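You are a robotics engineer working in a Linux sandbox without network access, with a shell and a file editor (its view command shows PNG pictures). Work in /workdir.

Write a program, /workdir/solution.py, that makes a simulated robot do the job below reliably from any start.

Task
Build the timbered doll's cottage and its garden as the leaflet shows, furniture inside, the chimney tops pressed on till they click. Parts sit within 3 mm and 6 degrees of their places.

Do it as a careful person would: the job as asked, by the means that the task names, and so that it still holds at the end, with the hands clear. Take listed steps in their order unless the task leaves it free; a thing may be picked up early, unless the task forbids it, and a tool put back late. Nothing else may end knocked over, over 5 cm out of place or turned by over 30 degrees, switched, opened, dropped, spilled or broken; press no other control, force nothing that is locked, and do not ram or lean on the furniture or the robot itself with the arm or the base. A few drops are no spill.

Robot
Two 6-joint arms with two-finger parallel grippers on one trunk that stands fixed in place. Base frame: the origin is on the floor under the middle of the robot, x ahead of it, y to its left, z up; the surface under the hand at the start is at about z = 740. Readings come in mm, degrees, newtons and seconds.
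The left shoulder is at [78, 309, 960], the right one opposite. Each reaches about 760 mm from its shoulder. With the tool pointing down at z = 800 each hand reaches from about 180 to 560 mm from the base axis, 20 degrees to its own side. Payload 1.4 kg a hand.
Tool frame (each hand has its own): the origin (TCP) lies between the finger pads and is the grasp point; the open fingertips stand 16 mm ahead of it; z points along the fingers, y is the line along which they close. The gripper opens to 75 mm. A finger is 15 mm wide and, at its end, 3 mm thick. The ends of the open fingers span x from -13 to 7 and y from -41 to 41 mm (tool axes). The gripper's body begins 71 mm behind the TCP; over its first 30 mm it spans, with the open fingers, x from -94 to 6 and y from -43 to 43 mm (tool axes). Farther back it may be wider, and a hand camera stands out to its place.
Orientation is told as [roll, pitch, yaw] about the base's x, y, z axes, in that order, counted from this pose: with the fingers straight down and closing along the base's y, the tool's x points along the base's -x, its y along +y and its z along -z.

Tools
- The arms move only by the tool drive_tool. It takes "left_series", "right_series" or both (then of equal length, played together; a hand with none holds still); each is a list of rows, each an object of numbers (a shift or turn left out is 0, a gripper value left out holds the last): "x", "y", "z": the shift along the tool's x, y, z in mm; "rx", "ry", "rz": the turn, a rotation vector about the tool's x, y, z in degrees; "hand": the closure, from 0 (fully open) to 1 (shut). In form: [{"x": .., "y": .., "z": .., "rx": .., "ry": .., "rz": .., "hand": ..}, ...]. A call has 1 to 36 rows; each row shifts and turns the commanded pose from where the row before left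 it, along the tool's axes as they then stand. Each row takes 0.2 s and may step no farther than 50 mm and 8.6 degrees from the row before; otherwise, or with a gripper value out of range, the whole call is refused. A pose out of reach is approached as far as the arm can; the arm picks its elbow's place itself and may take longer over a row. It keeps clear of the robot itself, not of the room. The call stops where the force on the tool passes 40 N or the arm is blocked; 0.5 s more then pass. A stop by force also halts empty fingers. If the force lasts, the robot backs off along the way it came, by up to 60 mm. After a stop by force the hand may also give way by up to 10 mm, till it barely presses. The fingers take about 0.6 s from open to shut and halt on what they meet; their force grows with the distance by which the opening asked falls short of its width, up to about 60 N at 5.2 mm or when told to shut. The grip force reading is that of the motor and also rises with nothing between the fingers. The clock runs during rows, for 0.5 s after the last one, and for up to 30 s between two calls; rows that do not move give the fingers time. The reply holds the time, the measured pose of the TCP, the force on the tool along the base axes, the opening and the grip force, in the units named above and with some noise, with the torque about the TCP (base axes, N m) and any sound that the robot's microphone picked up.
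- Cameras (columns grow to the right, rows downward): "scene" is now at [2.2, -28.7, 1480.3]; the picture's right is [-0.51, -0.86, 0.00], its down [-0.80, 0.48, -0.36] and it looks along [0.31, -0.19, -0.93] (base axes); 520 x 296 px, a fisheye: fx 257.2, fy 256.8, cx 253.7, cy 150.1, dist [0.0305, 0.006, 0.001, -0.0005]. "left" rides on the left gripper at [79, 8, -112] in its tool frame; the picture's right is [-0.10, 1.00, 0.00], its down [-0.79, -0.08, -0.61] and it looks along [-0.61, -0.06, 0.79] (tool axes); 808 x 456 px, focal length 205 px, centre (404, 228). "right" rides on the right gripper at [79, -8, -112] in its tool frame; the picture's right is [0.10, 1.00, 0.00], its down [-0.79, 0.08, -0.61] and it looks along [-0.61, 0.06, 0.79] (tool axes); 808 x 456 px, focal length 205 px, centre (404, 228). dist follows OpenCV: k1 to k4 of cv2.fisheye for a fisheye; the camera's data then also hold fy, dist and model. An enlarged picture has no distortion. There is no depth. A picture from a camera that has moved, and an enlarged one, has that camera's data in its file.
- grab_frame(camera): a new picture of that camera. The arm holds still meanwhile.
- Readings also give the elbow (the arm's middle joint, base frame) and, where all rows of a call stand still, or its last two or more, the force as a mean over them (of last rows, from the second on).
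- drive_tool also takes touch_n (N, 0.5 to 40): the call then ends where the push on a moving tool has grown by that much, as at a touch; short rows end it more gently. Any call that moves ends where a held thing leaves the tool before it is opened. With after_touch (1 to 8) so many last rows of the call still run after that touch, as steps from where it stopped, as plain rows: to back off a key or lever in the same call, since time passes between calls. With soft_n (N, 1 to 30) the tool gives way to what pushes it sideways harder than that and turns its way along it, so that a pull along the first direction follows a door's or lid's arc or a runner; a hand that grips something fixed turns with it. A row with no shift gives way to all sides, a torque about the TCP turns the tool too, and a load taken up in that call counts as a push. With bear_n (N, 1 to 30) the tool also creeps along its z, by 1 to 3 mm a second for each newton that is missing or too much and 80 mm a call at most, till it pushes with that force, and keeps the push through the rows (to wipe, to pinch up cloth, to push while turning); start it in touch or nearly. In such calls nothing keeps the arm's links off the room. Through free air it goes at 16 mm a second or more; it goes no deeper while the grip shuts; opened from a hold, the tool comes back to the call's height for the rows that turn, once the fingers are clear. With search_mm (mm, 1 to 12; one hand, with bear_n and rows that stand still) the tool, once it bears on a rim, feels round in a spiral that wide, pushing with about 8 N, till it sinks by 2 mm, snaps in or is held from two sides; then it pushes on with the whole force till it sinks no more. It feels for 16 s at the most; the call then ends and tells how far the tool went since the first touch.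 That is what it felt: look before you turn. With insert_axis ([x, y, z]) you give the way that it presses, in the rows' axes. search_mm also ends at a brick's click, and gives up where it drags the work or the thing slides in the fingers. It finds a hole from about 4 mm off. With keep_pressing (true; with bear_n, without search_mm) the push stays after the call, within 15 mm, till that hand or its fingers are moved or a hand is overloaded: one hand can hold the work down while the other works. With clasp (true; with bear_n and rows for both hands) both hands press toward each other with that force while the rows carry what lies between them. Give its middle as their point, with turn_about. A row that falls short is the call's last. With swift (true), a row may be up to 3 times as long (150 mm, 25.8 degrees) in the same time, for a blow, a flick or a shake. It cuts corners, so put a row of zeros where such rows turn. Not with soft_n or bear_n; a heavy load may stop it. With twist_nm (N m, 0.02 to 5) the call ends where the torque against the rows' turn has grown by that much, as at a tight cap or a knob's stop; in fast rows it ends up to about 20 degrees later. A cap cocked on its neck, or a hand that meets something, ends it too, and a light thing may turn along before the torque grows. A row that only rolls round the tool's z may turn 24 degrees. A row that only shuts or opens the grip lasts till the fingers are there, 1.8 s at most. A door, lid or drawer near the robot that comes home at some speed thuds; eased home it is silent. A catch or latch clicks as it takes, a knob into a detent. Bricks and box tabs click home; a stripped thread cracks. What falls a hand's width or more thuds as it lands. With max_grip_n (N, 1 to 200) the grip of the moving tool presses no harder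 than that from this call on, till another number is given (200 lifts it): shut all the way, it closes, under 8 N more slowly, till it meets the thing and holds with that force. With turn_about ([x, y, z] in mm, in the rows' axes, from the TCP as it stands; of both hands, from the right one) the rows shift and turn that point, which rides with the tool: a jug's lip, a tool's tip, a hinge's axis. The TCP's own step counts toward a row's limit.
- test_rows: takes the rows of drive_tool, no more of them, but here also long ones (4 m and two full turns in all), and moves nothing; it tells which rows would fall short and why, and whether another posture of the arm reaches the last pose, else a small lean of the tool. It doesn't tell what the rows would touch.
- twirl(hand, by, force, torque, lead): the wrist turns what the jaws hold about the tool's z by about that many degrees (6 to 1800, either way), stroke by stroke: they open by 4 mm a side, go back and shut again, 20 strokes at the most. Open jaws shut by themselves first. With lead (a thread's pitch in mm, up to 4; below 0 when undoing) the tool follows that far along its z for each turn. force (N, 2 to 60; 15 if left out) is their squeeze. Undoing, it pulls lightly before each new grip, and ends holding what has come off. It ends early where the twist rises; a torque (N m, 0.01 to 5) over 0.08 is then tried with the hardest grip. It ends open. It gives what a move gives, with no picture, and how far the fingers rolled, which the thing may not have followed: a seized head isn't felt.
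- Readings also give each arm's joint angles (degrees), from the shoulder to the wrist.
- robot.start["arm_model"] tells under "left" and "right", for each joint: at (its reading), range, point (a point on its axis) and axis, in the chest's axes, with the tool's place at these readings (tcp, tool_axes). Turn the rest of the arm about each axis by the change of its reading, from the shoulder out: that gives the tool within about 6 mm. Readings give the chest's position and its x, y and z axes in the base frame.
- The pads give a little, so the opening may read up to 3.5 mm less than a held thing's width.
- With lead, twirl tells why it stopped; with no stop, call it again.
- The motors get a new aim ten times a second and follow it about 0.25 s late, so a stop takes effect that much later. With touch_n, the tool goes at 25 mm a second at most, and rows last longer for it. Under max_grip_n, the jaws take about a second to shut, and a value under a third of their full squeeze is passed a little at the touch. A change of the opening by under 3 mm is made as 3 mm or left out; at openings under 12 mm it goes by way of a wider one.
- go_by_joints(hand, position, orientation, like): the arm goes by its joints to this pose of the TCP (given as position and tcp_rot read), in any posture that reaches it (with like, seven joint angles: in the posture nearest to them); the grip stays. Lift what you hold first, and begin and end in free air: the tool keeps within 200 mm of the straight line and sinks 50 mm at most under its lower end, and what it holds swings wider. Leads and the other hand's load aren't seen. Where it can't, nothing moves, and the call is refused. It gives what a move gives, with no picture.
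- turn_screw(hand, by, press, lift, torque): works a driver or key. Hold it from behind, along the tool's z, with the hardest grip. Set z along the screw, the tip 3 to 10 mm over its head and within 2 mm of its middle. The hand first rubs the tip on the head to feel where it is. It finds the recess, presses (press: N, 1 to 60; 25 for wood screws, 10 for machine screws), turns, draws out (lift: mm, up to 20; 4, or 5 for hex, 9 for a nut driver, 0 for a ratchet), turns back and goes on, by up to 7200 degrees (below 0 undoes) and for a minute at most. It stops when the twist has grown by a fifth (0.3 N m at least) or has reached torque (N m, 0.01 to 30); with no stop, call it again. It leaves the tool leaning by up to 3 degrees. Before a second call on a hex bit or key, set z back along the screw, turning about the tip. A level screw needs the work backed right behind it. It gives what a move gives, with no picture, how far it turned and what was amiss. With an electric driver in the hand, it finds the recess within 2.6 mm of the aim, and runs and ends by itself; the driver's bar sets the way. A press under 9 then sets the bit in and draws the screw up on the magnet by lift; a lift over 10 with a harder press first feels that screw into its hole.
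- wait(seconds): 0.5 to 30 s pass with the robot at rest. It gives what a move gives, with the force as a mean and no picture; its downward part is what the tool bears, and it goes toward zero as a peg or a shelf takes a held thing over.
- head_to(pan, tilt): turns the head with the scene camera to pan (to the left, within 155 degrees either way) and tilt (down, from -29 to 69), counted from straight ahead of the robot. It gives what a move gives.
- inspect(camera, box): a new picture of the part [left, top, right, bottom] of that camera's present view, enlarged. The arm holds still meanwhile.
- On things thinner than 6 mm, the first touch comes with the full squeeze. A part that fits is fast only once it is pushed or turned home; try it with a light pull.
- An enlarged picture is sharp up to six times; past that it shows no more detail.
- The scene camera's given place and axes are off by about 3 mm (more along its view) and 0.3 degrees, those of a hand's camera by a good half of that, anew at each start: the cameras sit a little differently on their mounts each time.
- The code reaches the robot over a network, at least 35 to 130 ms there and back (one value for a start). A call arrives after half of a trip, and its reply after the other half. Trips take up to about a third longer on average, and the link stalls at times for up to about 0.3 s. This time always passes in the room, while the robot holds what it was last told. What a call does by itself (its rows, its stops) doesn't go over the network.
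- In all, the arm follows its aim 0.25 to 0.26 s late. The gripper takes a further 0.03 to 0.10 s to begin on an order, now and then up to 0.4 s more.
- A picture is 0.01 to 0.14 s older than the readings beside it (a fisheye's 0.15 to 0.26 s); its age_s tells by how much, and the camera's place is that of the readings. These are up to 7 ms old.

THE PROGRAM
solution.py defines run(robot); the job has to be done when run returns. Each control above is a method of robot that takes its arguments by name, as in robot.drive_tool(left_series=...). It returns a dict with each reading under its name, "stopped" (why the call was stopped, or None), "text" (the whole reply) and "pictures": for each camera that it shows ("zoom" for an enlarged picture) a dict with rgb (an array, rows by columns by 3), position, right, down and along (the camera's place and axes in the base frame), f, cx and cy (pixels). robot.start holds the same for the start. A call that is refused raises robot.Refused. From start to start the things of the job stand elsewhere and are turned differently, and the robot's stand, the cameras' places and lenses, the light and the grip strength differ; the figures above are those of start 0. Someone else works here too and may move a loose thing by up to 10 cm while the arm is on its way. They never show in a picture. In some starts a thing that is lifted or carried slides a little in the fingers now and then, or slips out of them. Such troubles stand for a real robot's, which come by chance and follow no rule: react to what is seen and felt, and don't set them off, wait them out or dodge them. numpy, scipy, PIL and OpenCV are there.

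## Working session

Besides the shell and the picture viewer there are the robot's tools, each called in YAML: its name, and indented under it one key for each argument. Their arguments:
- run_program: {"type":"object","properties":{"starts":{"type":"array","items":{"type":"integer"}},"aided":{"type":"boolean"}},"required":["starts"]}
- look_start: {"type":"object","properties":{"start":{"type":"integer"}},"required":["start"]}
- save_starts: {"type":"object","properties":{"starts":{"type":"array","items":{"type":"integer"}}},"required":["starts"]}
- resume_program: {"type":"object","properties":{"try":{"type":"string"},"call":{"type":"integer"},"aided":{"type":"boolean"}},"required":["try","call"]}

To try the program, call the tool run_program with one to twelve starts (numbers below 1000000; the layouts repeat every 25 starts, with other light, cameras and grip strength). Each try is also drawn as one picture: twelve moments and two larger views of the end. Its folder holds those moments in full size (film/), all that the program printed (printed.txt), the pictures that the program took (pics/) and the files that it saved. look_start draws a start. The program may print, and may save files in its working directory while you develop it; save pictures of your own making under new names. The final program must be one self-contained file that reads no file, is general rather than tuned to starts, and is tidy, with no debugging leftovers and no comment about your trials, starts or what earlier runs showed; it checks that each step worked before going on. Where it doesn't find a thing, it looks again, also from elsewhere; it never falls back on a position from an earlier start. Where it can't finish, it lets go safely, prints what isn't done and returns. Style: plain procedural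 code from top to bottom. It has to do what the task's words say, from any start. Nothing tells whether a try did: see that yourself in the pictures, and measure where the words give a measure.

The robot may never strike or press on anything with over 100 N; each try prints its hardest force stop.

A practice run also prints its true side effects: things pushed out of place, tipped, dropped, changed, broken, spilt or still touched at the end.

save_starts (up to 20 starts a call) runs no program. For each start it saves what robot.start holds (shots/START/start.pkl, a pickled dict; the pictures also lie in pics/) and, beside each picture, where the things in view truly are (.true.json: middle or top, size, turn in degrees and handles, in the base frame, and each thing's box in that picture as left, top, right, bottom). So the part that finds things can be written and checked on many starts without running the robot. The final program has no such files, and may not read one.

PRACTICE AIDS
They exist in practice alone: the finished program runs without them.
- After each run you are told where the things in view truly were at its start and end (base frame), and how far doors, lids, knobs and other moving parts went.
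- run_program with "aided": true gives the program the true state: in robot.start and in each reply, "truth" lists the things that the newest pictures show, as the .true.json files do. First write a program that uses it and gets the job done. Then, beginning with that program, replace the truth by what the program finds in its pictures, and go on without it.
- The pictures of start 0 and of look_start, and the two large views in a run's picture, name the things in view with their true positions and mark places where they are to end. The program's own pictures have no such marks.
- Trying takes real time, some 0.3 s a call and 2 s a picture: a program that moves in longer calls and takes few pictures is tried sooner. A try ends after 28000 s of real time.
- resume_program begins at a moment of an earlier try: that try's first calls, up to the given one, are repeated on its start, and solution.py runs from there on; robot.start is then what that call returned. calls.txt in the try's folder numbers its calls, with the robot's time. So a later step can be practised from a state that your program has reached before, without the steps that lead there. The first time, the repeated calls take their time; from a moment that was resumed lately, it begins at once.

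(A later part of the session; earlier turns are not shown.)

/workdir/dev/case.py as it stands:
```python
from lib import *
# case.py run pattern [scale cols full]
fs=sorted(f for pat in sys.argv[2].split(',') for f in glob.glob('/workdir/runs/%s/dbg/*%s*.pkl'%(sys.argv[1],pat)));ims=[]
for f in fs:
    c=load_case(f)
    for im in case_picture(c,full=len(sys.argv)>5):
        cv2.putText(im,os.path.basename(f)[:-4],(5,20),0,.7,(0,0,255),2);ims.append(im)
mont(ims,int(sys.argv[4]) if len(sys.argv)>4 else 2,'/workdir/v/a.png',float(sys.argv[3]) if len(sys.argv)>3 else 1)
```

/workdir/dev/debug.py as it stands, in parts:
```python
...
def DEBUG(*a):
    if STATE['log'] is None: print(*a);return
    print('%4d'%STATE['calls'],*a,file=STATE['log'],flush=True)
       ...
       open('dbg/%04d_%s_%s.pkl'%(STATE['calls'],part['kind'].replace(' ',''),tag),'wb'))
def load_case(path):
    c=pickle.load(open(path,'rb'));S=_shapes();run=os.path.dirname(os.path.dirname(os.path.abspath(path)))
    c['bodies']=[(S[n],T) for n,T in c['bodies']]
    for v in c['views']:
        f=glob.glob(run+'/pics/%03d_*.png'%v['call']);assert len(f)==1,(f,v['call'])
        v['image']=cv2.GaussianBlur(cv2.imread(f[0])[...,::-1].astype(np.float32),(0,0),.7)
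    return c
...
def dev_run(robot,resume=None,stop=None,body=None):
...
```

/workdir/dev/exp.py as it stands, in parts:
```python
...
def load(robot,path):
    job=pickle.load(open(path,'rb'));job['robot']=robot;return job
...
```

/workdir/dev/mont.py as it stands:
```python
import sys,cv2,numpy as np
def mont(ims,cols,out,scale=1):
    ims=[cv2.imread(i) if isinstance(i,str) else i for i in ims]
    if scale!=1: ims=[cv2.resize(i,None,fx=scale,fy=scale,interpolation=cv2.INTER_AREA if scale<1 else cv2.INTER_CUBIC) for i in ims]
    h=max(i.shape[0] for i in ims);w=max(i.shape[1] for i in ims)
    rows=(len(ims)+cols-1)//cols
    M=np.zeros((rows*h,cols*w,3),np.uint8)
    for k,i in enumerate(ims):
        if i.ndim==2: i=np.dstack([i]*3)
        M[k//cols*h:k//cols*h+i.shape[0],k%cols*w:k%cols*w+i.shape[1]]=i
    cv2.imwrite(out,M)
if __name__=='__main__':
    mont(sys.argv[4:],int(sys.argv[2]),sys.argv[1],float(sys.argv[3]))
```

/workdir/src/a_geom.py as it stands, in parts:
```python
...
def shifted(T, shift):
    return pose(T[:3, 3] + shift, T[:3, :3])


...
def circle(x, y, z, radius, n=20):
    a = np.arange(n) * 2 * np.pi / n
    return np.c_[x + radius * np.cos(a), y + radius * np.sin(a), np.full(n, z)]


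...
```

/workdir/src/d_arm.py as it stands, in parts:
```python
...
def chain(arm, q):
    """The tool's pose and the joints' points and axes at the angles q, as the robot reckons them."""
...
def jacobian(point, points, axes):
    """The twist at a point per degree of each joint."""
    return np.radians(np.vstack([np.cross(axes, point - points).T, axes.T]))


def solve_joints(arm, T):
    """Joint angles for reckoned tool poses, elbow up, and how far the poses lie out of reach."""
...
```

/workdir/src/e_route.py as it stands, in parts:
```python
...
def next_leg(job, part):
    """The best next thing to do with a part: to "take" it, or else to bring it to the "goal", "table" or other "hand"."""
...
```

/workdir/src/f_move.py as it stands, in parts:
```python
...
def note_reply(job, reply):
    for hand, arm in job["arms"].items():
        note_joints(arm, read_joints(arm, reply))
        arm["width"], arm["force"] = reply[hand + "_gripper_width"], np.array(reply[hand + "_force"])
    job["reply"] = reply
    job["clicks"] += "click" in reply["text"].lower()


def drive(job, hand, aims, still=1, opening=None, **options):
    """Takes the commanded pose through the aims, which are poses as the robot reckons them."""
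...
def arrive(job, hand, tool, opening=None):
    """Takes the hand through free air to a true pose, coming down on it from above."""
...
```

```bash
cd /workdir && cut -c1-190 runs/024_start5/log.txt | head -150
```

```text
  69 resumed /workdir/runs/022_start5/job69.pkl
  72    patch 106 [-12.85 326.38  12.05]
  78    patch 267 [-99.78 -50.02  13.5 ]
  79    patch 174 [-99.77  68.06  13.5 ]
  84    patch 840 [  10.77 -332.14   -0.  ]
  88    patch 359 [  6.74 294.97   2.68]
  89        door 1008 814 q 0.67 shown 0.87 found 0.96 [-20.48 322.07   2.17] [0. 0. 1.]
  89    found door [-20.48 322.07   2.17] [0. 0. 1.] 0
  89 SAVED surveyed clock 187 real 37 cpu 18
  89 stair take left w18.0 tilt 20 lean 0 total 0.9 at [ 19. 356.  -0.] then goal tilt 20 lean 0 cost 0.2 sunk 4
  94    last look 0.98 [-0.05  0.44  0.33] [-0.18 -0.16 -0.16]
  96    close_on [2.1  0.2  2.35] [-0.1  -0.39  0.11]
  97    close_on [0.63 0.19 1.97] [-0.1  -0.05  0.09]
  98    close_on [2.51 0.2  2.11] [-0.09 -0.49  0.09]
  99    grip 17.3 18 52.1
 100 stair goal  tilt 20 lean 0 cost 0.2 sunk 4
 100 SAVED held clock 208 real 47 cpu 21
 109    held 0.68 ['0.85', '0.84'] [ 0.33 -1.34  1.97] [-0.08  0.19 -0.3 ] sd [0.28 0.19 0.27]
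 110    hover 1.53 -2.50
 111    hover 1.99 -2.95
 112    hover 1.85 -2.86
 113    hover 1.48 -3.64
 115    held 0.56 ['0.76', '0.85'] [-0.45 -0.06 -0.18] [-0.39 -0.   -0.26] sd [0.32 0.19 0.28]
 115    aligned 1.31 -3.88
 116    hover 1.02 0.59
 117    hover 1.20 2.24
 118    hover 0.87 0.19
 119    hover 1.46 -2.58
 123    searched in hand 0.52 -> 0.18
 123    held 0.52 ['0.79', '0.90'] [ 0.41  0.26 -0.49] [ 0.41 -0.13  0.17] sd [0.34 0.21 0.34]
 123    aligned 1.65 -2.90
 124    hover 1.45 -1.57
 125    hover 1.65 -3.46
 126    hover 0.79 2.63
 127    hover 0.87 -3.29
 131    searched in hand 0.46 -> 0.25
 131    held 0.46 ['0.80', '0.90'] [-0.51 -0.25  0.05] [-0.09  0.11 -0.09] sd [0.34 0.21 0.35]
 131    aligned 1.45 -3.21
 132    hover 2.26 6.07
 133    hover 3.42 6.11
 134    hover 1.20 4.02
 135    hover 1.81 2.01
 137    held 0.64 ['0.83', '0.86'] [-0.04 -0.45  0.59] [ 0.17 -0.33  0.12] sd [0.29 0.2  0.31]
 137    aligned 2.22 2.59
 138    hover 1.35 2.62
 139    hover 1.75 1.60
 140    hover 0.58 0.15
 144    searched in hand 0.35 -> 0.21
 144    held 0.35 ['0.82', '0.90'] [ 0.41  0.77 -0.1 ] [-0.07 -0.17  0.02] sd [0.29 0.19 0.31]
 144    aligned 0.69 0.10
 145    lowered to 4 errors 1.54 -1.34 [-2.2  1.6  5.8]
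 147    held 0.73 ['0.78', '0.86'] [ 0.56 -0.67  1.22] [-0.34  0.08 -0.06] sd [0.36 0.22 0.38]
 147    entered 0.79 -0.16
 152    placed 0.37 off 3.23 angle 1.59 [-0.2   1.25  2.97]
 153 stair take right w18.0 tilt 11 lean 0 total 0.5 at [15. 29. 17.] then goal tilt 10 lean 0 cost 0.0 sunk 4
 158    gone fence [-156.4   55.     0. ]
 158    gone fence [-156.4  -55.     0. ]
 159    last look 0.60 [ 0.31 -0.78 -0.86] [0.76 0.07 0.12]
 161    close_on [-0.18  1.04  1.34] [-0.17  0.28 -0.29]
 162    close_on [2.33 2.2  3.17] [ 0.15 -0.39 -0.3 ]
 163    close_on [-0.27 -2.03 -0.81] [-0.24  0.05  0.09]
 164    grip 17.3 18 51.6
 165 stair goal  tilt 10 lean 0 cost 0.0 sunk 4
 165 SAVED held clock 315 real 128 cpu 38
 175    searched in hand 0.41 -> 0.19
 175    held 0.41 ['0.82', '0.80'] [-0.18 -1.2   3.94] [-1.86 -0.03  0.14] sd [0.36 0.2  0.26]
 176    hover 3.64 3.28
 177    hover 3.23 3.07
 178    hover 2.48 2.78
 179    hover 2.25 2.31
 183    searched in hand 0.32 -> 0.21
 183    held 0.32 ['0.78', '0.81'] [-1.04  0.81  0.8 ] [-0.42 -0.05  0.54] sd [0.38 0.24 0.3 ]
 183    aligned 3.77 2.96
 184    hover 3.30 2.58
 185    hover 1.15 -1.43
 186    hover 1.32 -1.29
 187    hover 1.27 -1.29
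 191    searched in hand 0.40 -> 0.51
 191    held 0.51 ['0.84', '0.83'] [-0.09  0.02 -6.8 ] [-0.21  0.23 -0.32] sd [0.51 0.22 0.29]
 191    aligned 1.25 -8.09
 192    hover 1.36 -7.37
 193    hover 0.37 -6.76
 194    hover 0.73 -5.25
 195    hover 1.99 -2.37
 199    searched in hand 0.46 -> 0.48
 199    held 0.48 ['0.80', '0.83'] [ 0.15 -0.29 -1.45] [ 0.16 -0.79 -0.58] sd [0.27 0.21 0.25]
 199    aligned 2.32 -3.82
 200    hover 3.14 4.99
 201    hover 2.87 6.26
 202    hover 1.31 2.02
 203    hover 0.54 0.84
 207    searched in hand 0.45 -> 0.21
 207    held 0.45 ['0.82', '0.83'] [ 0.12 -0.65  0.62] [-0.13  0.19 -0.03] sd [0.17 0.17 0.22]
 207    aligned 0.87 1.49
 208    hover 1.17 -1.21
 209    hover 0.79 -1.68
 210    hover 0.43 -0.73
 214    searched in hand 0.46 -> 0.44
 214    held 0.46 ['0.82', '0.82'] [ 0.19 -0.24 -0.13] [-0.04  0.24  0.09] sd [0.27 0.17 0.22]
 214    aligned 0.76 -0.80
 215    lowered to 4 errors 1.63 -1.15 [1.4 0.9 4.2]
 219    searched in hand 0.48 -> 0.51
 219    held 0.51 ['0.82', '0.83'] [0.48 0.56 1.3 ] [ 0.51 -0.01 -0.16] sd [0.39 0.22 0.28]
 219    entered 0.96 0.26
 224    placed 0.62 off 0.98 angle 0.33 [-0.55 -0.81 -0.04]
 225 SAVED stair clock 394 real 210 cpu 57
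 225 fireplace take left w16.0 tilt 30 lean 0 total 1.0 at [-20. 272.  -0.] then goal tilt 30 lean 0 cost 0.3 sunk 4
 231    last look 0.66 [ 0.51  0.26 -0.15] [1.02 0.8  0.98]
 233    close_on [ 0.56 -0.77  0.62] [-0.06 -0.05 -0.09]
 234    grip 15.4 16.0 51.9
 235 fireplace goal  tilt 30 lean 0 cost 0.3 sunk 4
 235 SAVED held clock 417 real 221 cpu 60
 244    held 0.64 ['0.81', '0.79'] [-0.48  0.38  0.68] [ 0.43 -0.81  0.56] sd [0.17 0.17 0.16]
 245    hover 3.06 -3.21
 246    hover 2.22 -3.88
 247    hover 2.02 -0.04
 248    hover 2.95 -3.44
 250    held 0.56 ['0.74', '0.74'] [ 0.1   0.21 -0.11] [ 0.48 -0.29  0.14] sd [0.19 0.17 0.18]
 250    aligned 3.16 -3.57
 251    hover 1.30 -3.91
 252    hover 1.84 -3.52
 253    hover 0.71 2.13
 254    hover 1.23 1.58
 256    held 0.57 ['0.76', '0.73'] [-0.6  -0.7   0.37] [-0.24  0.2  -0.26] sd [0.18 0.18 0.17]
 256    aligned 1.69 1.95
 257    hover 3.26 6.93
 258    hover 0.72 1.59
 259    hover 2.02 4.99
 260    hover 1.07 3.23
 262    held 0.55 ['0.79', '0.74'] [0.94 0.45 0.47] [-0.   -0.11  0.2 ] sd [0.17 0.18 0.17]
 262    aligned 1.87 3.74
 263    hover 1.45 1.27
 264    hover 4.24 -3.35
 265    hover 2.43 -0.30
 266    hover 1.71 -3.30
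 270    searched in hand 0.53 -> 0.52
 270    held 0.53 ['0.83', '0.83'] [-0.21  0.12 -0.44] [ 0.04 -0.07  0.1 ] sd [0.19 0.17 0.18]
 270    aligned 1.79 -3.71
 271    hover 1.85 3.90
 272    hover 1.59 -3.66
 273    hover 0.65 0.37
 274    hover 0.74 1.61
 278    searched in hand 0.53 -> 0.57
 278    held 0.57 ['0.86', '0.81'] [-0.38 -0.01 -0.27] [-1.1   0.45 -0.5 ] sd [0.2  0.26 0.2 ]
 278    aligned 0.51 1.57
 279    lowered to 4 errors 2.42 2.91 [-2.4  4.   4.3]
 283    searched in hand 0.51 -> 0.56
 283    held 0.56 ['0.86', '0.81'] [ 0.81 -0.    1.16] [ 0.2  -0.24 -0.05] sd [0.2  0.28 0.2 ]
 283    entered 1.66 3.98
 284    hover 1.74 -0.67
```

```bash
cd /workdir && awk '$1>=100 && $1<=146' runs/024_start5/moves.txt | cut -c1-190; awk '$1>=236 && $1<=306' runs/024_start5/moves.txt | cut -c1-190
```

```text
100 207.5 left 8 [ 17.86 360.7   84.73] q [  0.65  26.51 106.78  26.98  76.41 -33.72] lag [2.01 0.85 7.75] F [-0.5  0.7 -1.6] w 17.3
101 215.7 left 47 [-31.    56.41 234.11] q [ 39.39  36.29  56.49  67.7   68.62 -50.2 ] lag [  51.49  -24.59 -135.65] F [-1.1  1.4 -1.5] w 17.3
102 218.5 left 47 [ 14.95  30.54 101.87] q [ 39.23  55.43  52.29  55.79  71.58 -48.99] lag [ 5.01  1.17 -3.38] F [-4.9  2.8 -1. ] w 17.3
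103 220.4 left 6 [16.11 31.62 87.93] q [ 39.19  58.42  49.58  57.18  72.01 -48.61] lag [-1.14  4.43 -6.08] F [-4.5  3.3 -0.3] w 17.3
104 221.8 left 4 [14.48 36.55 71.36] q [ 38.85  59.77  50.54  56.36  72.22 -48.59] lag [-1.54  3.61 -6.  ] F [-1.8  0.6  0.5] w 17.3
105 229.2 right 24 [-101.48    2.74  149.9 ] q [ 32.61  -9.04 145.9   -1.49  89.7   88.42] lag [-1.11  0.48 -2.36] F [ 0.8 -0.2  1.6] w 74.9
110 233.2 left 6 [13.96 38.58 56.18] q [ 38.8   59.9   53.79  52.89  72.5  -48.  ] lag [-1.05  2.72 -3.44] F [ 2.1 -0.5  0.6] w 17.3
111 235.1 left 6 [14.39 39.21 55.7 ] q [ 38.89  59.89  53.9   52.79  72.79 -48.1 ] lag [-0.63  1.93 -1.1 ] F [ 0.7 -1.6  1. ] w 17.3
112 236.9 left 6 [14.4  39.08 55.8 ] q [ 38.93  59.89  53.88  52.79  72.78 -48.08] lag [-0.32  1.15  0.97] F [ 1.  -0.2 -0.4] w 17.3
113 238.7 left 6 [14.98 38.77 55.08] q [ 38.92  59.82  54.21  52.29  72.77 -48.1 ] lag [-0.82  0.44  3.74] F [ 3.1 -3.2  1.9] w 17.3
116 241.7 left 6 [15.21 38.49 59.46] q [ 39.03  59.79  53.27  53.38  72.81 -48.01] lag [-0.17  0.2   2.38] F [ 3.  -1.7 -0.1] w 17.3
117 243.5 left 6 [16.13 37.63 61.04] q [ 39.07  59.78  52.95  53.46  72.81 -48.01] lag [-1.04  0.6   0.4 ] F [ 1. -1.  0.] w 17.3
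118 245.4 left 6 [15.75 37.88 58.99] q [ 39.08  59.77  53.38  53.01  72.81 -48.03] lag [-1.68  0.42  0.64] F [ 2.3 -1.2 -0.4] w 17.3
119 247.2 left 6 [14.47 38.71 56.29] q [ 39.22  59.74  54.03  52.61  73.13 -48.  ] lag [-0.89 -0.58  3.34] F [ 3.5 -2.1 -0.3] w 17.3
124 251.8 left 6 [14.64 38.59 57.37] q [ 39.22  59.72  53.81  52.89  73.08 -48.01] lag [-0.68 -1.31  4.55] F [ 3.2 -2.1 -0.1] w 17.3
125 253.7 left 6 [14.48 38.84 55.49] q [ 39.19  59.61  54.39  52.29  72.99 -48.01] lag [-0.55 -2.06  7.26] F [ 3.9 -2.6  0.8] w 17.3
126 255.5 left 6 [14.43 38.01 61.63] q [ 39.19  59.47  53.29  53.62  72.72 -48.02] lag [ 0.01 -2.24  3.81] F [ 0.8  0.1 -0.4] w 17.3
127 257.3 left 6 [13.86 37.42 55.72] q [ 39.12  59.34  54.88  51.76  72.41 -48.  ] lag [ 0.19 -2.15  7.55] F [ 3.7 -2.9 -0.1] w 17.3
132 261.9 left 6 [15.87 35.94 64.66] q [ 39.09  59.18  53.19  53.31  72.4  -48.02] lag [-0.71 -0.72  0.94] F [ 1.4 -0.1  0.6] w 17.3
133 263.7 left 6 [17.1  35.57 64.59] q [ 39.06  59.19  53.21  53.02  72.51 -48.  ] lag [-2.49  0.75 -3.04] F [ 4.8 -2.7  0. ] w 17.3
134 265.6 left 6 [15.22 36.68 62.73] q [ 39.09  59.28  53.39  53.21  72.5  -48.  ] lag [-2.2   1.32 -5.26] F [-0.6  0.1  1.6] w 17.3
135 267.4 left 6 [15.73 36.36 60.61] q [ 39.08  59.29  53.88  52.48  72.49 -48.01] lag [-2.88  2.44 -6.  ] F [ 1.1 -0.9  0.7] w 17.3
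138 270.4 left 6 [15.09 36.9  60.89] q [ 39.02  59.39  53.68  52.88  72.5  -48.  ] lag [-2.71  2.83 -7.63] F [ 0.2 -0.5  1.4] w 17.3
139 272.2 left 6 [14.42 36.77 59.92] q [ 38.89  59.72  53.3   53.29  72.2  -48.31] lag [-2.44  3.07 -8.23] F [0.  0.1 0.6] w 17.3
140 274.0 left 6 [15.49 37.72 58.46] q [ 38.7   59.84  53.39  53.07  72.19 -48.4 ] lag [-3.09  2.94 -7.95] F [ 0.6 -0.1  1.4] w 17.3
145 278.7 left 6 [14.67 38.76 49.08] q [ 38.75  60.65  53.91  52.19  72.26 -48.39] lag [ -9.13   9.03 -22.97] F [-2.2  1.6  5.8] w 17.3
236 425.5 left 46 [-27.88 -38.67 205.45] q [ 52.34  46.16  48.48  57.1  109.61  50.31] lag [  27.46   -7.59 -101.76] F [-5.8  8.  -4. ] w 15.4
237 428.1 left 46 [ -6.61 -46.72 104.95] q [ 51.34  60.42  43.59  52.97 110.51  48.41] lag [ 4.88 -0.49 -1.03] F [-1.5 -1.7 -0.3] w 15.4
238 429.7 left 5 [ -7.87 -44.04  87.19] q [ 51.3   63.17  41.85  54.06 110.51  48.22] lag [ 2.32  2.09 -1.97] F [-2.1  2.3 -0.4] w 15.4
239 431.1 left 4 [ -4.14 -41.53  76.97] q [ 50.98  65.05  40.41  54.34 110.92  47.99] lag [ 1.99  2.51 -3.95] F [-1.1  1.2  0.3] w 15.4
240 436.7 right 23 [ -39.36 -173.77  161.32] q [-11.91  12.68 115.01  44.22  32.99 -77.51] lag [4.51 2.07 2.16] F [-2.   0.2  0.4] w 30.4
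245 440.9 left 6 [ -2.12 -39.17  59.81] q [ 50.62  65.39  43.61  50.72 110.51  47.39] lag [0.98 0.67 0.21] F [-3.1  3.3  0.9] w 15.4
246 442.7 left 6 [ -2.58 -39.45  59.31] q [ 50.54  65.31  43.78  50.57 110.01  47.2 ] lag [ 0.46 -0.34  2.89] F [ 2.6 -4.3  0.9] w 15.4
247 444.6 left 6 [ -2.32 -39.84  63.14] q [ 50.59  65.28  43.01  51.33 110.03  47.21] lag [-0.09 -0.84  1.91] F [ 0.6 -2.7 -0.3] w 15.4
248 446.4 left 6 [ -4.27 -38.81  59.65] q [ 50.62  65.22  43.76  51.05 109.8   47.27] lag [ 1.08 -2.66  5.27] F [ 4.5 -6.2  2. ] w 15.4
251 449.6 left 6 [ -4.18 -41.79  59.41] q [ 50.52  65.    44.19  50.09 108.98  47.1 ] lag [ 1.23 -1.33  7.66] F [ 2.7 -4.4  1. ] w 15.4
252 451.4 left 6 [ -4.88 -40.2   59.82] q [ 50.48  64.19  45.71  49.32 109.01  47.1 ] lag [ 2.48 -2.29 10.07] F [ 2.4 -3.7  0.4] w 15.4
253 453.2 left 6 [ -3.92 -41.22  65.5 ] q [ 50.46  64.12  44.63  50.22 108.99  47.09] lag [ 2.54 -1.87  6.96] F [ 1.4 -1.7 -0.2] w 15.4
254 455.0 left 6 [ -2.64 -41.58  64.87] q [ 50.38  64.13  44.8   49.77 109.    47.1 ] lag [ 1.66 -1.35  6.05] F [ 2.5 -3.2  0.3] w 15.4
257 458.2 left 6 [ -1.73 -42.85  69.83] q [ 50.48  64.16  43.7   50.58 109.1   47.23] lag [ 1.09  1.25 -0.27] F [ 1.5 -2.5  1.3] w 15.4
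258 460.1 left 6 [ -3.16 -40.88  64.58] q [ 50.48  64.21  44.68  50.08 109.19  47.3 ] lag [1.62 0.89 0.33] F [ 0.6 -0.3  0.1] w 15.4
259 461.9 left 6 [ -2.1  -41.87  67.93] q [ 50.51  64.21  44.03  50.44 109.41  47.29] lag [ 0.56  2.01 -4.01] F [ 0.5 -1.   0.5] w 15.4
260 463.7 left 6 [ -2.23 -40.92  66.21] q [ 50.52  64.28  44.29  50.31 109.6   47.29] lag [ 0.07  2.03 -5.6 ] F [ 1.2 -0.8  0.9] w 15.4
263 466.9 left 6 [ -3.02 -39.96  63.93] q [ 50.57  64.83  43.73  50.93 109.6   47.32] lag [-0.04  1.08 -5.35] F [ 0.6 -0.7  0.3] w 15.4
264 468.7 left 6 [ -4.77 -37.46  59.15] q [ 50.55  64.7   44.87  50.46 109.59  47.29] lag [ 1.14 -2.   -1.73] F [ 1.6 -1.2  2.2] w 15.4
265 470.6 left 6 [ -1.7  -41.31  62.24] q [ 50.61  64.71  44.41  49.8  109.6   47.32] lag [-0.84 -0.31 -2.33] F [ 0.7 -2.   0.4] w 15.4
266 472.4 left 6 [ -3.11 -39.59  59.37] q [ 50.67  64.72  44.93  49.73 109.6   47.3 ] lag [-0.53 -1.31  0.79] F [ 2.3 -1.6  1.3] w 15.4
271 477.4 left 6 [ -2.01 -41.41  66.94] q [ 50.72  64.65  43.4   50.94 109.59  47.3 ] lag [-1.66 -0.38 -4.07] F [ 2.2 -2.8  1. ] w 15.4
272 479.2 left 6 [ -3.62 -39.66  59.46] q [ 50.71  64.69  44.91  49.82 109.39  47.2 ] lag [-0.91 -1.64  0.75] F [ 2.7 -3.8  1.3] w 15.4
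273 481.0 left 6 [ -3.21 -40.61  63.51] q [ 50.73  64.66  44.09  50.51 109.38  47.22] lag [-1.28 -1.7  -0.65] F [ 2.3 -1.6  0. ] w 15.4
274 482.8 left 6 [ -2.95 -41.29  64.73] q [ 50.76  64.69  43.78  50.67 109.38  47.21] lag [-1.78 -1.35 -2.13] F [ 1.2 -2.   0.6] w 15.4
279 487.7 left 6 [ -5.4  -41.84  58.15] q [ 51.06  65.58  43.51  50.73 109.71  47.29] lag [ -8.16   6.12 -24.28] F [-2.4  4.   4.3] w 15.4
284 492.7 left 6 [ -5.3  -42.23  61.76] q [ 51.07  65.91  42.08  52.07 109.74  47.62] lag [-0.43 -1.14 -0.4 ] F [ 2.3 -1.4  0.8] w 15.4
285 494.5 left 6 [ -4.41 -42.91  65.16] q [ 51.09  65.9   41.38  52.56 109.93  47.6 ] lag [-0.5  -0.2  -3.24] F [0.6 0.6 1.4] w 15.4
286 496.3 left 6 [ -4.74 -41.45  60.03] q [ 51.12  65.93  42.44  51.73 110.27  47.83] lag [ 0.04 -0.77 -0.04] F [ 1.5 -2.   0.9] w 15.4
287 498.1 left 6 [ -4.59 -41.93  62.91] q [ 51.14  65.91  41.87  52.26 110.3   47.83] lag [ 0.34 -0.59 -0.99] F [ 2.2 -1.7  0.9] w 15.4
292 502.9 left 6 [ -2.89 -44.04  68.75] q [ 51.06  65.94  40.58  52.96 110.3   47.82] lag [-0.98  1.02 -5.58] F [ 1.5 -0.7  1.6] w 15.4
293 504.7 left 6 [ -4.16 -41.69  63.2 ] q [ 51.07  66.05  41.5   52.56 110.51  48.  ] lag [-0.08  0.3  -3.3 ] F [ 0.4 -1.8  0.4] w 15.4
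294 506.5 left 6 [ -4.07 -41.81  64.55] q [ 51.02  66.01  41.29  52.78 110.5   47.98] lag [ 0.   -0.01 -3.9 ] F [ 0.9 -1.8  0.1] w 15.4
297 509.6 left 6 [ -4.16 -41.46  54.26] q [ 50.94  65.92  43.79  50.09 110.39  47.54] lag [ -8.49   7.42 -22.93] F [0.1 0.1 6.5] w 15.4
302 513.7 left 2 [ -3.74 -41.97  55.84] q [ 50.93  65.95  43.44  50.32 110.4   47.58] lag [-0.77  0.2  -5.44] F [ 3.2 -4.1  1.8] w 15.4
303 514.7 left 1 [ -3.69 -41.84  55.54] q [ 50.92  66.    43.42  50.32 110.4   47.58] lag [-0.79  0.05 -5.01] F [-0.3  0.5  0.2] w 28.2
304 516.7 left 7 [-18.99 -41.23  77.84] q [ 52.3   62.03  45.74  52.93 110.68  49.11] lag [-1.33  0.53  9.89] F [ 3.5 -3.8 -0.6] w 28.2
```

```bash
cd /workdir && python3 dev/case.py 024_start5 0109,0144,0152,0244 0.8 2
```

```text
Traceback (most recent call last):
  File "/workdir/dev/case.py", line 5, in <module>
    c=load_case(f)
  File "/workdir/dev/debug.py", line 35, in load_case
    f=glob.glob(run+'/pics/%03d_*.png'%v['call']);assert len(f)==1,(f,v['call'])
                                                         ^^^^^^^^^
AssertionError: ([], 108)
```

View /workdir/v/a.png

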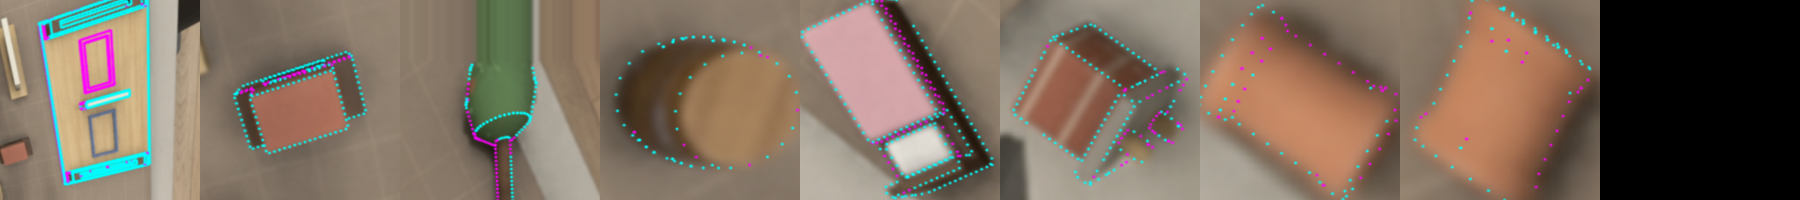

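```bash
cd /workdir && ls runs/024_start5/pics | grep png | head -40 | tr '\n' ' '; echo; sed -n '1,3p;68,75p' runs/024_start5/calls.txt; cat runs/024_start5/pics/0*zoom.json | head -c 600; ls runs/022_start5/pics | grep png | head -40 | tr '\n' ' '; grep -n 'inspect\|grab' runs/022_start5/calls.txt | head -30 | tr '\n' ' '
```

```text
091_zoom.png 095_zoom.png 096_zoom.png 099_zoom.png 103_zoom.png 104_zoom.png 105_zoom.png 107_zoom.png 110_zoom.png 111_zoom.png 114_zoom.png 115_zoom.png 120_zoom.png 121_zoom.png 136_left.png 137_right.png 138_zoom.png 139_zoom.png 144_zoom.png 145_zoom.png 151_zoom.png 152_zoom.png 153_zoom.png 154_zoom.png 160_zoom.png 161_zoom.png 162_zoom.png 163_zoom.png 168_zoom.png 169_zoom.png 174_zoom.png 175_zoom.png 176_zoom.png 177_zoom.png 179_zoom.png 180_zoom.png 184_zoom.png 185_zoom.png 193_zoom.png 194_zoom.png 
1 5.6 s drive_tool
2 9.4 s drive_tool
3 10.6 s head_to
68 136.6 s inspect
69 138.3 s inspect
70 141.5 s drive_tool
71 145.8 s drive_tool
72 145.8 s inspect
73 149.8 s inspect
74 154.2 s drive_tool
75 154.3 s inspect
{"position": [314.0, -257.7, 1044.9], "right": [0.8625, 0.5039, 0.046], "down": [0.3869, -0.7154, 0.5819], "along": [0.3261, -0.4841, -0.812], "f": 1229.9, "cx": 734.0, "cy": 1056.0, "age_s": 0.126}{"position": [312.1, 325.2, 1050.2], "right": [-0.9608, -0.2655, -0.0791], "down": [-0.2721, 0.8515, 0.4483], "along": [-0.0516, 0.4522, -0.8905], "f": 405.0, "cx": 367.5, "cy": 450.4, "age_s": 0.107}{"position": [312.0, 325.1, 1050.1], "right": [-0.9609, -0.2653, -0.0785], "down": [-0.2717, 0.8518, 0.448], "along": [-0.052, 0.4518, -0.8907], "f": 1226.9, "cx": 885.8, "cy": 1364.6, "age_s": 0.107}{"000_left.png 000_right.png 000_scene.png 006_scene.png 007_zoom.png 008_zoom.png 011_left.png 012_zoom.png 014_left.png 015_zoom.png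 018_left.png 019_zoom.png 022_left.png 023_zoom.png 025_left.png 026_zoom.png 030_left.png 031_zoom.png 035_zoom.png 037_right.png 038_zoom.png 041_right.png 042_zoom.png 045_right.png 046_zoom.png 049_right.png 050_zoom.png 053_right.png 054_zoom.png 057_right.png 058_zoom.png 062_zoom.png 063_zoom.png 065_zoom.png 066_zoom.png 069_zoom.png 070_zoom.png 072_zoom.png 076_zoom.png 077_zoom.png 4:4 10.8 s grab_frame 5:5 10.9 s inspect 6:6 11.4 s inspect 8:8 16.1 s grab_frame 9:9 16.6 s inspect 11:11 20.0 s grab_frame 12:12 20.6 s inspect 14:14 26.1 s grab_frame 15:15 26.5 s inspect 17:17 32.5 s grab_frame 18:18 32.9 s inspect 20:20 37.4 s grab_frame 21:21 37.7 s inspect 23:23 42.9 s grab_frame 24:24 43.3 s inspect 27:27 52.4 s inspect 29:29 56.4 s grab_frame 30:30 56.9 s inspect 32:32 60.7 s grab_frame 33:33 61.0 s inspect 35:35 65.7 s grab_frame 36:36 66.0 s inspect 38:38 72.4 s grab_frame 39:39 72.8 s inspect 41:41 78.2 s grab_frame 42:42 78.5 s inspect 44:44 83.8 s grab_frame 45:45 84.1 s inspect 48:48 96.0 s inspect 49:49 97.8 s inspect 
```

```bash
cd /workdir && python3 - <<'E'
p='dev/debug.py';s=open(p).read()
s=s.replace('''        f=glob.glob(run+'/pics/%03d_*.png'%v['call']);assert len(f)==1,(f,v['call'])
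        v['image']=cv2.GaussianBlur(cv2.imread(f[0])[...,::-1].astype(np.float32),(0,0),.7)''','''        v['image']=cv2.GaussianBlur(cv2.imread(picture_files(run)[v['call']])[...,::-1].astype(np.float32),(0,0),.7)''')
s=s.replace("def load_case(path):",'''def picture_files(run):
    calls=[int(l.split()[0]) for l in open(run+'/calls.txt') if 'inspect' in l or 'grab_frame' in l]
    fs=sorted((f for f in glob.glob(run+'/pics/*.png') if not os.path.basename(f).startswith('000')),key=lambda f:int(os.path.basename(f).split('_')[0]))
    return dict(zip(calls[::-1],fs[::-1]))
def load_case(path):''')
open(p,'w').write(s)
E
python3 dev/case.py 024_start5 0109,0144,0152,0244 0.8 2; grep -n "go_by" dev/*.py | head; cat dev/exp.py | head -50
```

```text
from lib import *
import lib
def begin(robot):
    job={'robot':robot,'arms':{h:make_arm(robot.start,h) for h in HANDS},'dice':np.random.default_rng(0),'parts':[],'eye':np.eye(4),'kit':pose((520,0,749)),
         'unsure':[(shape([block(-290,80,-500,500,0,85,MASK)],999),np.eye(4))]}
    hold=list(HOLDERS)
    for k,goal,depth in STEPS:
        p={'kind':k,'goal':goal,'depth':depth,'T':None,'hand':None}
        for h in hold:
            if h[0]==k: p['T']=flat_pose(h[1],h[2]);hold.remove(h);break
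        job['parts'].append(p)
    for h,s in(('left',1),('right',-1)):
        a=job['arms'][h];a['kit']=inverse(job['kit']);a['park']=solve_joints(a,pose([200,420*s,980],turn(Z,30*s)@DOWN))[0]
        drive(job,h,eased(a['q'],a['park'],70))
    print('kit',find_kit(job),job['kit'][:3,3])
    FV=[]
    for h in HANDS:
        a=job['arms'][h];m0=a['mount']
        for w in(30,0,75):
            set_opening(job,h,w);v=hand_picture(job,h,apply(tool_of(a),box_corners((-10,-50,-25),(10,50,22))));v['T']=m0;v['image']=v['image'].astype(np.uint8);FV.append((h,a['width'],v))
        calibrate_mount(job,h)
        calibrate_arm(job,h);travel(job,h,a['park'])
    pickle.dump(FV,open('fingers.pkl','wb'))
    return job
def save(job,name='job.pkl'): pickle.dump({k:v for k,v in job.items() if k!='robot'},open(name,'wb'))
def load(robot,path):
    job=pickle.load(open(path,'rb'));job['robot']=robot;return job
def with_truth(job,s):
    from world import fake_job
    for p,f in zip(job['parts'],fake_job(s)['parts']):
        if p['T'] is None: p['T']=f['T']
def pname(job,kind,n=0): return [p for p in job['parts'] if p['kind']==kind][n]
def tell(job,h,tag,ref=None):
    a=job['arms'][h];r=job['reply'];T=tool_of(a)
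    d=twist_between(ref,T) if ref is not None else np.r_[T[:3,3],0,0,0]
    print(tag,'t=%.1f'%r['clock'],'d',d[:3],np.degrees(d[3:]),'lag',command_of(a)-a['q'],'F',a['force'],'w',a['width'],'g',r[h+'_grasp_force'],r['stopped'] or '')
def approach(job,h,goal,rise=20,rows=5,bias=np.zeros(6),**kw):
    a=job['arms'][h]
    qs=[joints_for(a,shifted(goal,Z*rise*(1-k/rows))) for k in range(rows+1)]
    s=np.sign(qs[-1]-qs[0]);s[[0,4,5]]=1
    back=np.zeros(6);back[[0,4,5]]=-1.0
    cmds=ramp(command_of(a),qs[0]+back-s*FRICTION+bias,3)+[qs[0]+back*.5+bias]+[q+s*FRICTION+bias+back*max(0,.5-k/4) for k,q in enumerate(qs)]
    drive(job,h,cmds,**kw)
    return qs[-1]-a['q']
def measure(job,p,views,cov=spread(2,1.5)):
    B=scenery(job,[p]);T0=part_pose(job,p);B.append((KINDS[p['kind']]['shape'],T0))
    T,C,f=fit(views,B,[len(B)-1],T0,cov,reaches=(14,8,5,3,2))
    if p['hand']: p['in hand']=inverse(tool_of(job['arms'][p['hand']]))@T
    else: p['T']=T
    return T,f
```

View /workdir/v/a.png

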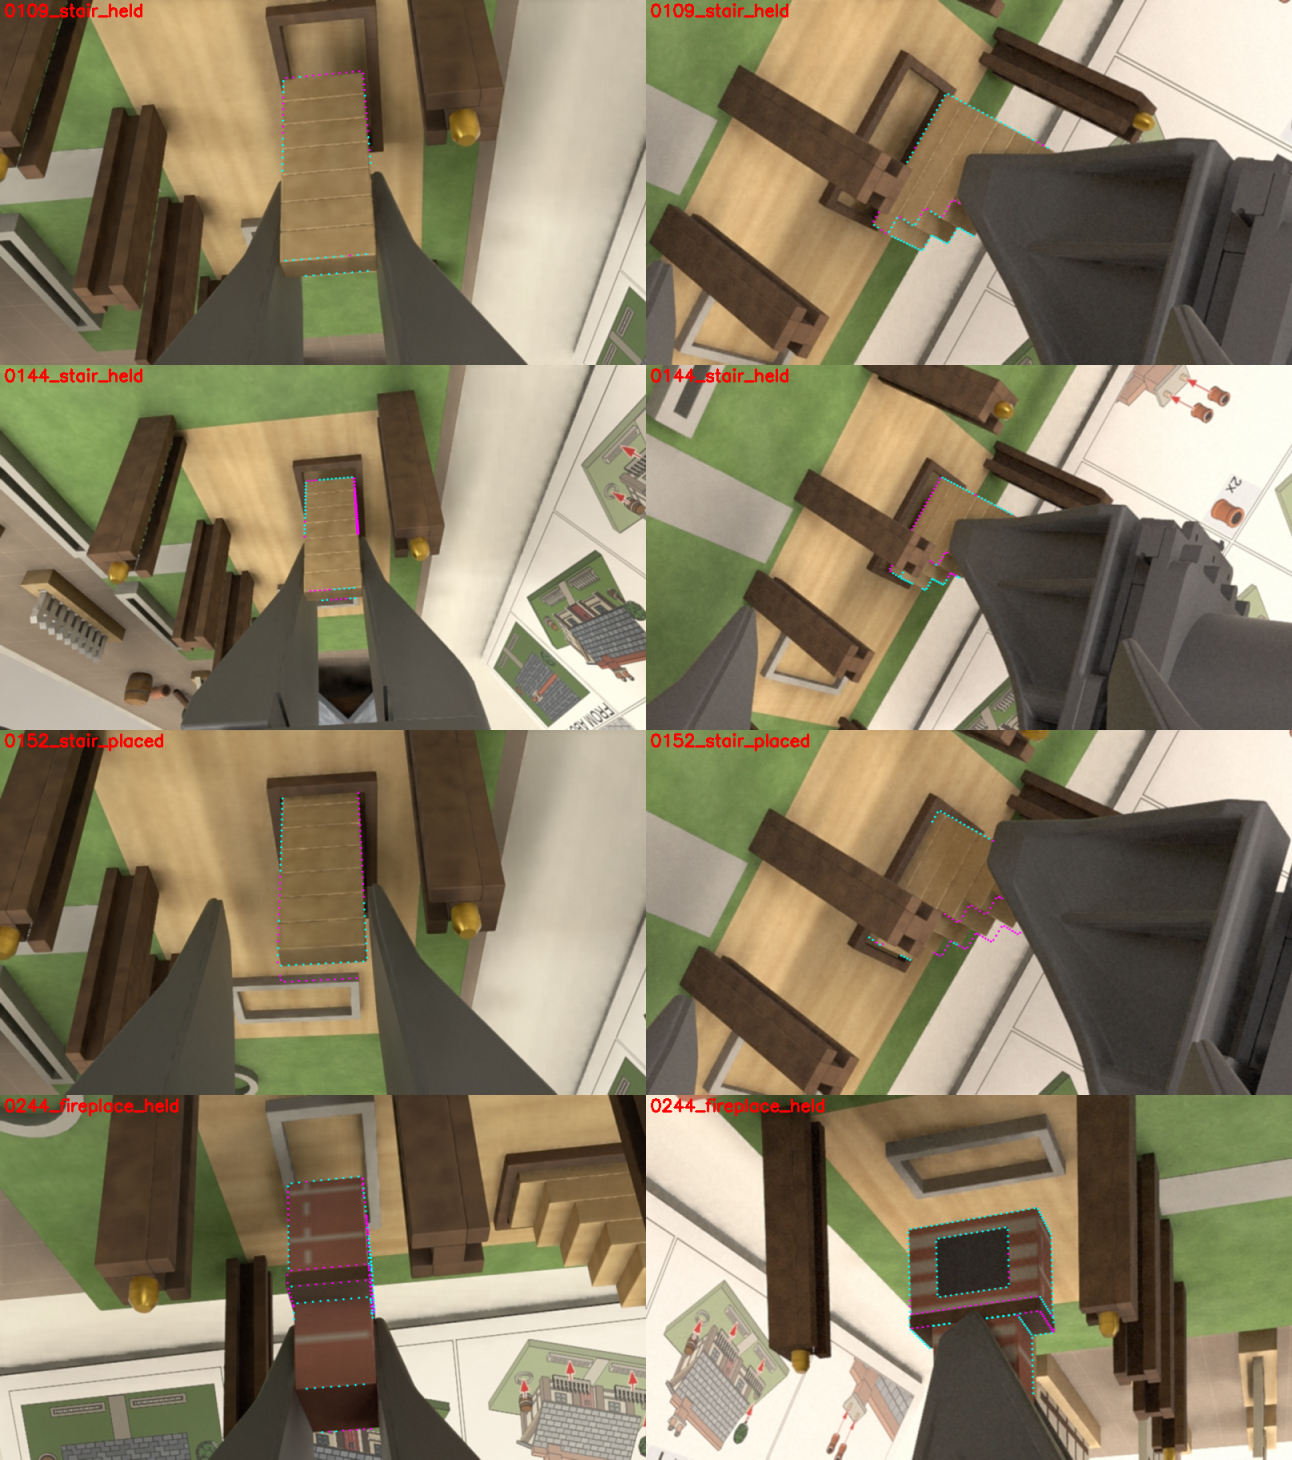

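```bash
cd /workdir && cat > dev/x1.py <<'E'
from lib import *
def body(job):
    hand='left';arm=job['arms'][hand];robot=job['robot'];part=arm['held']
    leg=next_leg(job,part);arrive(job,hand,shifted(leg['tool'],50*Z))
    u0=solve_joints(arm,arm['aim'])[0];L=[]
    def rec(tag,u):
        T,P,A=chain(arm,arm['q']);r=job['reply'];W=np.r_[r[hand+'_force'],np.array(r[hand+'_moment'])*1000]
        tau=np.degrees(np.degrees(jacobian(T[:3,3],P,A).T@W)/1000/STIFFNESS)
        L.append((tag,u.copy(),arm['q'].copy(),tau,r['clock']))
    def go(u,mode):
        if mode=='plain': drive(job,hand,[chain(arm,u)[0]],still=3)
        elif mode=='wiggle':
            e=np.eye(6)[5]*.7
            drive(job,hand,[chain(arm,u+k*e)[0] for k in(1,-1,1,-1,0)],still=2)
        else:
            T=chain(arm,u)[0];rot=Rotation.from_matrix(T[:3,:3]@DOWN).as_euler('xyz',degrees=True)
            note_reply(job,robot.go_by_joints(hand=hand,position=T[:3,3].tolist(),orientation=rot.tolist(),like=np.insert(u,2,0).tolist()));arm['aim']=T
            if not any(l[0][0]=='joints' for l in L): DEBUG(job['reply']['text'])
    for mode in('plain','wiggle','joints'):
        for j in(2,1):
            for d in np.r_[np.arange(0,1.61,.2),np.arange(1.4,-1.61,-.2),np.arange(-1.4,.01,.2)]:
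                u=u0.copy();u[j]+=d;go(u,mode);rec((mode,j),u)
    pickle.dump(L,open('L.pkl','wb'))
E
cat > solution.py <<'E'
import sys; sys.path.insert(0,'/workdir/dev')
from lib import *
from x1 import body
def run(robot): dev_run(robot,resume=[('024',100)],body=body)
E
cat > dev/plot.py <<'E'
import cv2,numpy as np
def plot(series,w=440,h=330,title=''):
    im=np.full((h,w,3),255,np.uint8);P=np.concatenate([np.c_[x,y] for x,y in series]);lo,hi=P.min(0),P.max(0);hi=hi+1e-9
    f=lambda p:np.c_[40+(p[:,0]-lo[0])/(hi[0]-lo[0])*(w-50),h-20-(p[:,1]-lo[1])/(hi[1]-lo[1])*(h-40)].astype(np.int32)
    for (x,y),c in zip(series,[(255,0,0),(0,0,255),(0,150,0),(0,0,0),(200,0,200),(0,160,220)]*3):
        q=f(np.c_[x,y]);cv2.polylines(im,[q],False,c,1,cv2.LINE_AA)
        for p in q: cv2.circle(im,tuple(map(int,p)),2,c,-1)
    for t,p in((title,(50,12)),('%.2f'%hi[1],(0,25)),('%.2f'%lo[1],(0,h-22)),('%.2f'%lo[0],(35,h-4)),('%.2f'%hi[0],(w-45,h-4))): cv2.putText(im,t,p,0,.4,(0,0,0))
    return im
E
```

```text
(no output)
```

resume_program:
  try: "024_start5"
  call: 100

```text
start 5: the program ran to its end; ended at 503 s after 202 calls; force stops 0; side effects: cottage stairs is still touched; picture: runs/025_start5/film.png
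truly, at the start (base frame, mm): long wall panel middle [478.0, 152.0, 778.0], turned -90.0 degrees; red door panel middle [426.0, 240.0, 778.0], turned -90.0 degrees; side wall panel middle [374.0, 120.0, 778.0], turned -90.0 degrees; window panel middle [374.0, 240.0, 778.0], turned -90.0 degrees; side wall panel middle [426.0, 120.0, 778.0], turned -90.0 degrees; window panel middle [322.0, 102.0, 778.0], turned -90.0 degrees; brick fireplace middle [425.0, 192.0, 772.0], turned -99.0 degrees; stair flight middle [463.0, 276.0, 773.0], turned -37.0 degrees; loft floor middle [233.0, 110.0, 763.0], turned 76.0 degrees; gable panel middle [318.0, -295.0, 774.0], turned -90.0 degrees; gable panel middle [370.0, -295.0, 774.0], turned -90.0 degrees; attic cot middle [387.0, -447.0, 757.0], turned 106.0 degrees; slate roof middle [450.0, -330.0, 788.0], turned -90.0 degrees; chimney stack middle [271.0, -416.0, 764.0], turned -54.0 degrees; picket fence middle [288.0, -25.0, 763.0], turned -90.0 degrees; picket fence middle [288.0, -135.0, 763.0], turned -90.0 degrees
truly, at the end (base frame, mm): long wall panel middle [478.0, 152.0, 778.0], turned -90.0 degrees; red door panel middle [426.0, 240.0, 778.0], turned -90.0 degrees; side wall panel middle [374.0, 120.0, 778.0], turned -90.0 degrees; window panel middle [374.0, 240.0, 778.0], turned -90.0 degrees; side wall panel middle [426.0, 120.0, 778.0], turned -90.0 degrees; window panel middle [322.0, 102.0, 778.0], turned -90.0 degrees; brick fireplace middle [425.0, 192.0, 772.0], turned -99.0 degrees; stair flight middle [456.0, -46.0, 835.0], turned -91.0 degrees; loft floor middle [233.0, 110.0, 763.0], turned 76.0 degrees; gable panel middle [318.0, -295.0, 774.0], turned -90.0 degrees; gable panel middle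 [370.0, -295.0, 774.0], turned -90.0 degrees; attic cot middle [387.0, -447.0, 757.0], turned 106.0 degrees; slate roof middle [450.0, -330.0, 788.0], turned -90.0 degrees; chimney stack middle [271.0, -416.0, 764.0], turned -54.0 degrees; picket fence middle [288.0, -25.0, 763.0], turned -90.0 degrees; picket fence middle [288.0, -135.0, 763.0], turned -90.0 degrees
```

```bash
cd /workdir && cat runs/025_start5/log.txt | cut -c1-200 | head -40; cat > dev/t.py <<'E'
from lib import *
from plot import plot
L=pickle.load(open('/workdir/runs/025_start5/L.pkl','rb'));ims=[]
for j in(2,1):
  for mode in('plain','wiggle','joints'):
    R=[l for l in L if l[0]==(mode,j)];u=np.array([l[1] for l in R]);q=np.array([l[2] for l in R]);t=np.array([l[3] for l in R])
    ims.append(plot([(u[:,j],q[:,j]),(u[:,j],q[:,j]-t[:,j])],title='%s J%d  %.1fs'%(mode,j+1,(R[-1][4]-R[0][4])/len(R))))
    print(mode,j,'others sd',q.std(0),'mean u-q',(u-q).mean(0))
mont(ims,3,'/workdir/v/a.png')
E
python3 dev/t.py
```

```text
 100 resumed /workdir/runs/024_start5/job100.pkl
 237 clock: 450.1
left_position: [452.8, -44.7, 843.2]
left_tcp_rot: [-2.6, -21.7, -89.6]
left_force: [3.5, -2.8, -0.2]
left_moment: [0.02, 0.02, -0.03]
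left_gripper_width: 17.3
left_grasp_force: 52.3
left_joint angles: [39.0, 59.6, 0.0, 45.9, 62.4, 71.7, -49.1]
left_elbow: [252.1, 144.1, 1093.9]
right_position: [201.3, -420.9, 979.1]
right_tcp_rot: [-0.5, 0.2, -29.6]
right_force: [-0.1, -0.1, -0.1]
right_moment: [-0.02, -0.02, 0.04]
right_gripper_width: 74.9
right_grasp_force: 0.0
right_joint angles: [-38.0, -9.3, 0.0, 113.3, 76.0, 90.5, -8.5]
right_elbow: [41.9, -286.0, 1220.9]
chest position: [0.2, -0.1, 960.2]
chest axes: [[1.0, 0.0, 0.0], [0.0, 1.0, 0.0], [0.0, 0.0, 1.0]]
head pan, tilt: [-0.1, 60.1]
 302 END cpu 3 real 155
plain 2 others sd [0.04 0.23 1.02 0.29 0.09 0.1 ] mean u-q [-0.02 -0.19  0.23  0.01 -0.2  -0.12]
wiggle 2 others sd [0.06 0.16 1.23 0.27 0.09 0.08] mean u-q [ 0.02 -0.33  0.64 -0.44  0.16  0.38]
joints 2 others sd [0.04 0.07 1.01 0.26 0.05 0.01] mean u-q [ 0.11 -0.39 -0.04 -0.13  0.19  0.24]
plain 1 others sd [0.03 0.59 0.45 0.27 0.05 0.01] mean u-q [-0.04 -0.65  0.34 -0.12  0.02  0.04]
wiggle 1 others sd [0.07 0.78 0.3  0.23 0.03 0.13] mean u-q [ 0.22 -0.92  1.04 -0.61  0.27  0.6 ]
joints 1 others sd [0.04 0.65 0.43 0.27 0.04 0.01] mean u-q [ 0.08 -0.31  0.02 -0.17  0.11  0.23]
```

View /workdir/v/a.png

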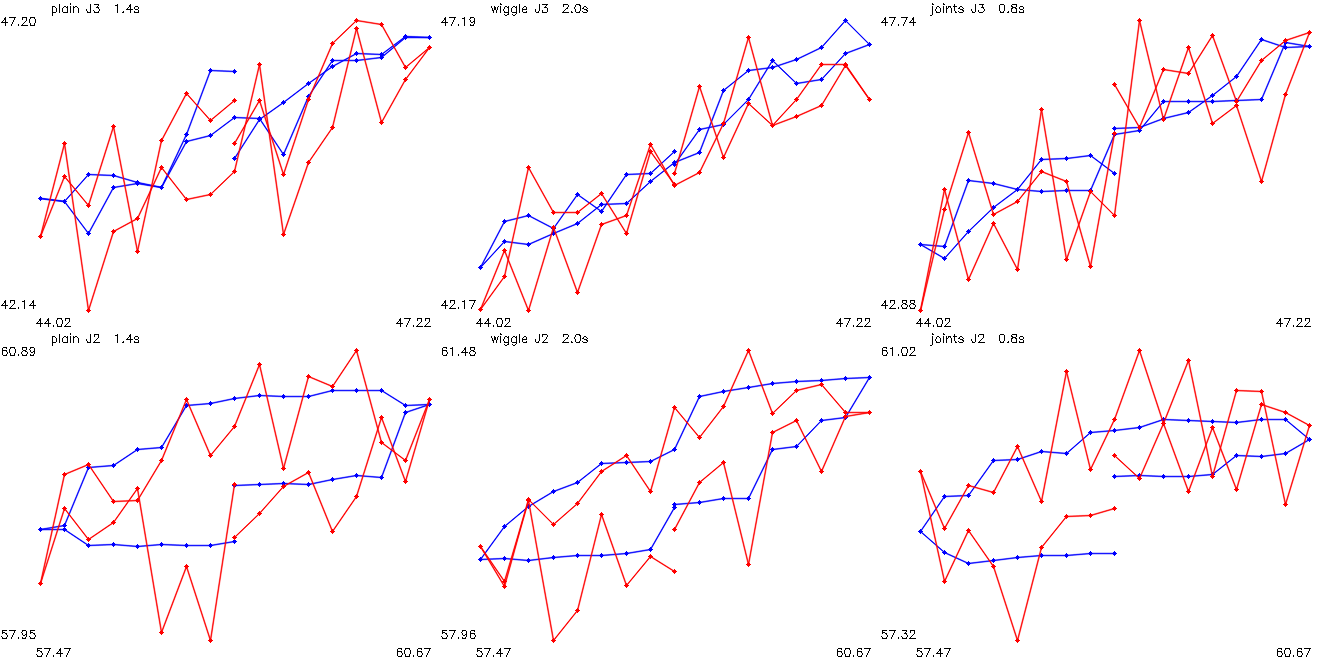

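```bash
cd /workdir && cat > dev/x1.py <<'E'
from lib import *
def body(job):
    hand='left';arm=job['arms'][hand];robot=job['robot'];part=arm['held']
    leg=next_leg(job,part);arrive(job,hand,shifted(leg['tool'],50*Z))
    u0=solve_joints(arm,arm['aim'])[0];L=[]
    def rec(tag,u):
        T,P,A=chain(arm,arm['q']);r=job['reply'];W=np.r_[r[hand+'_force'],np.array(r[hand+'_moment'])*1000]
        tau=np.degrees(np.degrees(jacobian(T[:3,3],P,A).T@W)/1000/STIFFNESS)
        DEBUG(tag,'%.1f'%r['clock'],'u-u0',u-u0,'q-u0',arm['q']-u0,'tau',tau)
    def wait(u,n):
        for k in range(n): note_reply(job,robot.wait(seconds=.5));rec('wait',u)
    wait(u0,5)
    for k in range(5): drive(job,hand,[],still=1);rec('still',u0)
    for d in(.4,.8,1.2,1.6,2.0):
        u=u0+np.eye(6)[2]*d;drive(job,hand,[chain(arm,u)[0]],still=0);rec('step',u);wait(u,3)
    for d in(.5,1,1.5,2):
        u=u0+np.eye(6)[1]*d;drive(job,hand,[chain(arm,u)[0]],still=0);rec('step',u);wait(u,3)
E
```

```text
(no output)
```

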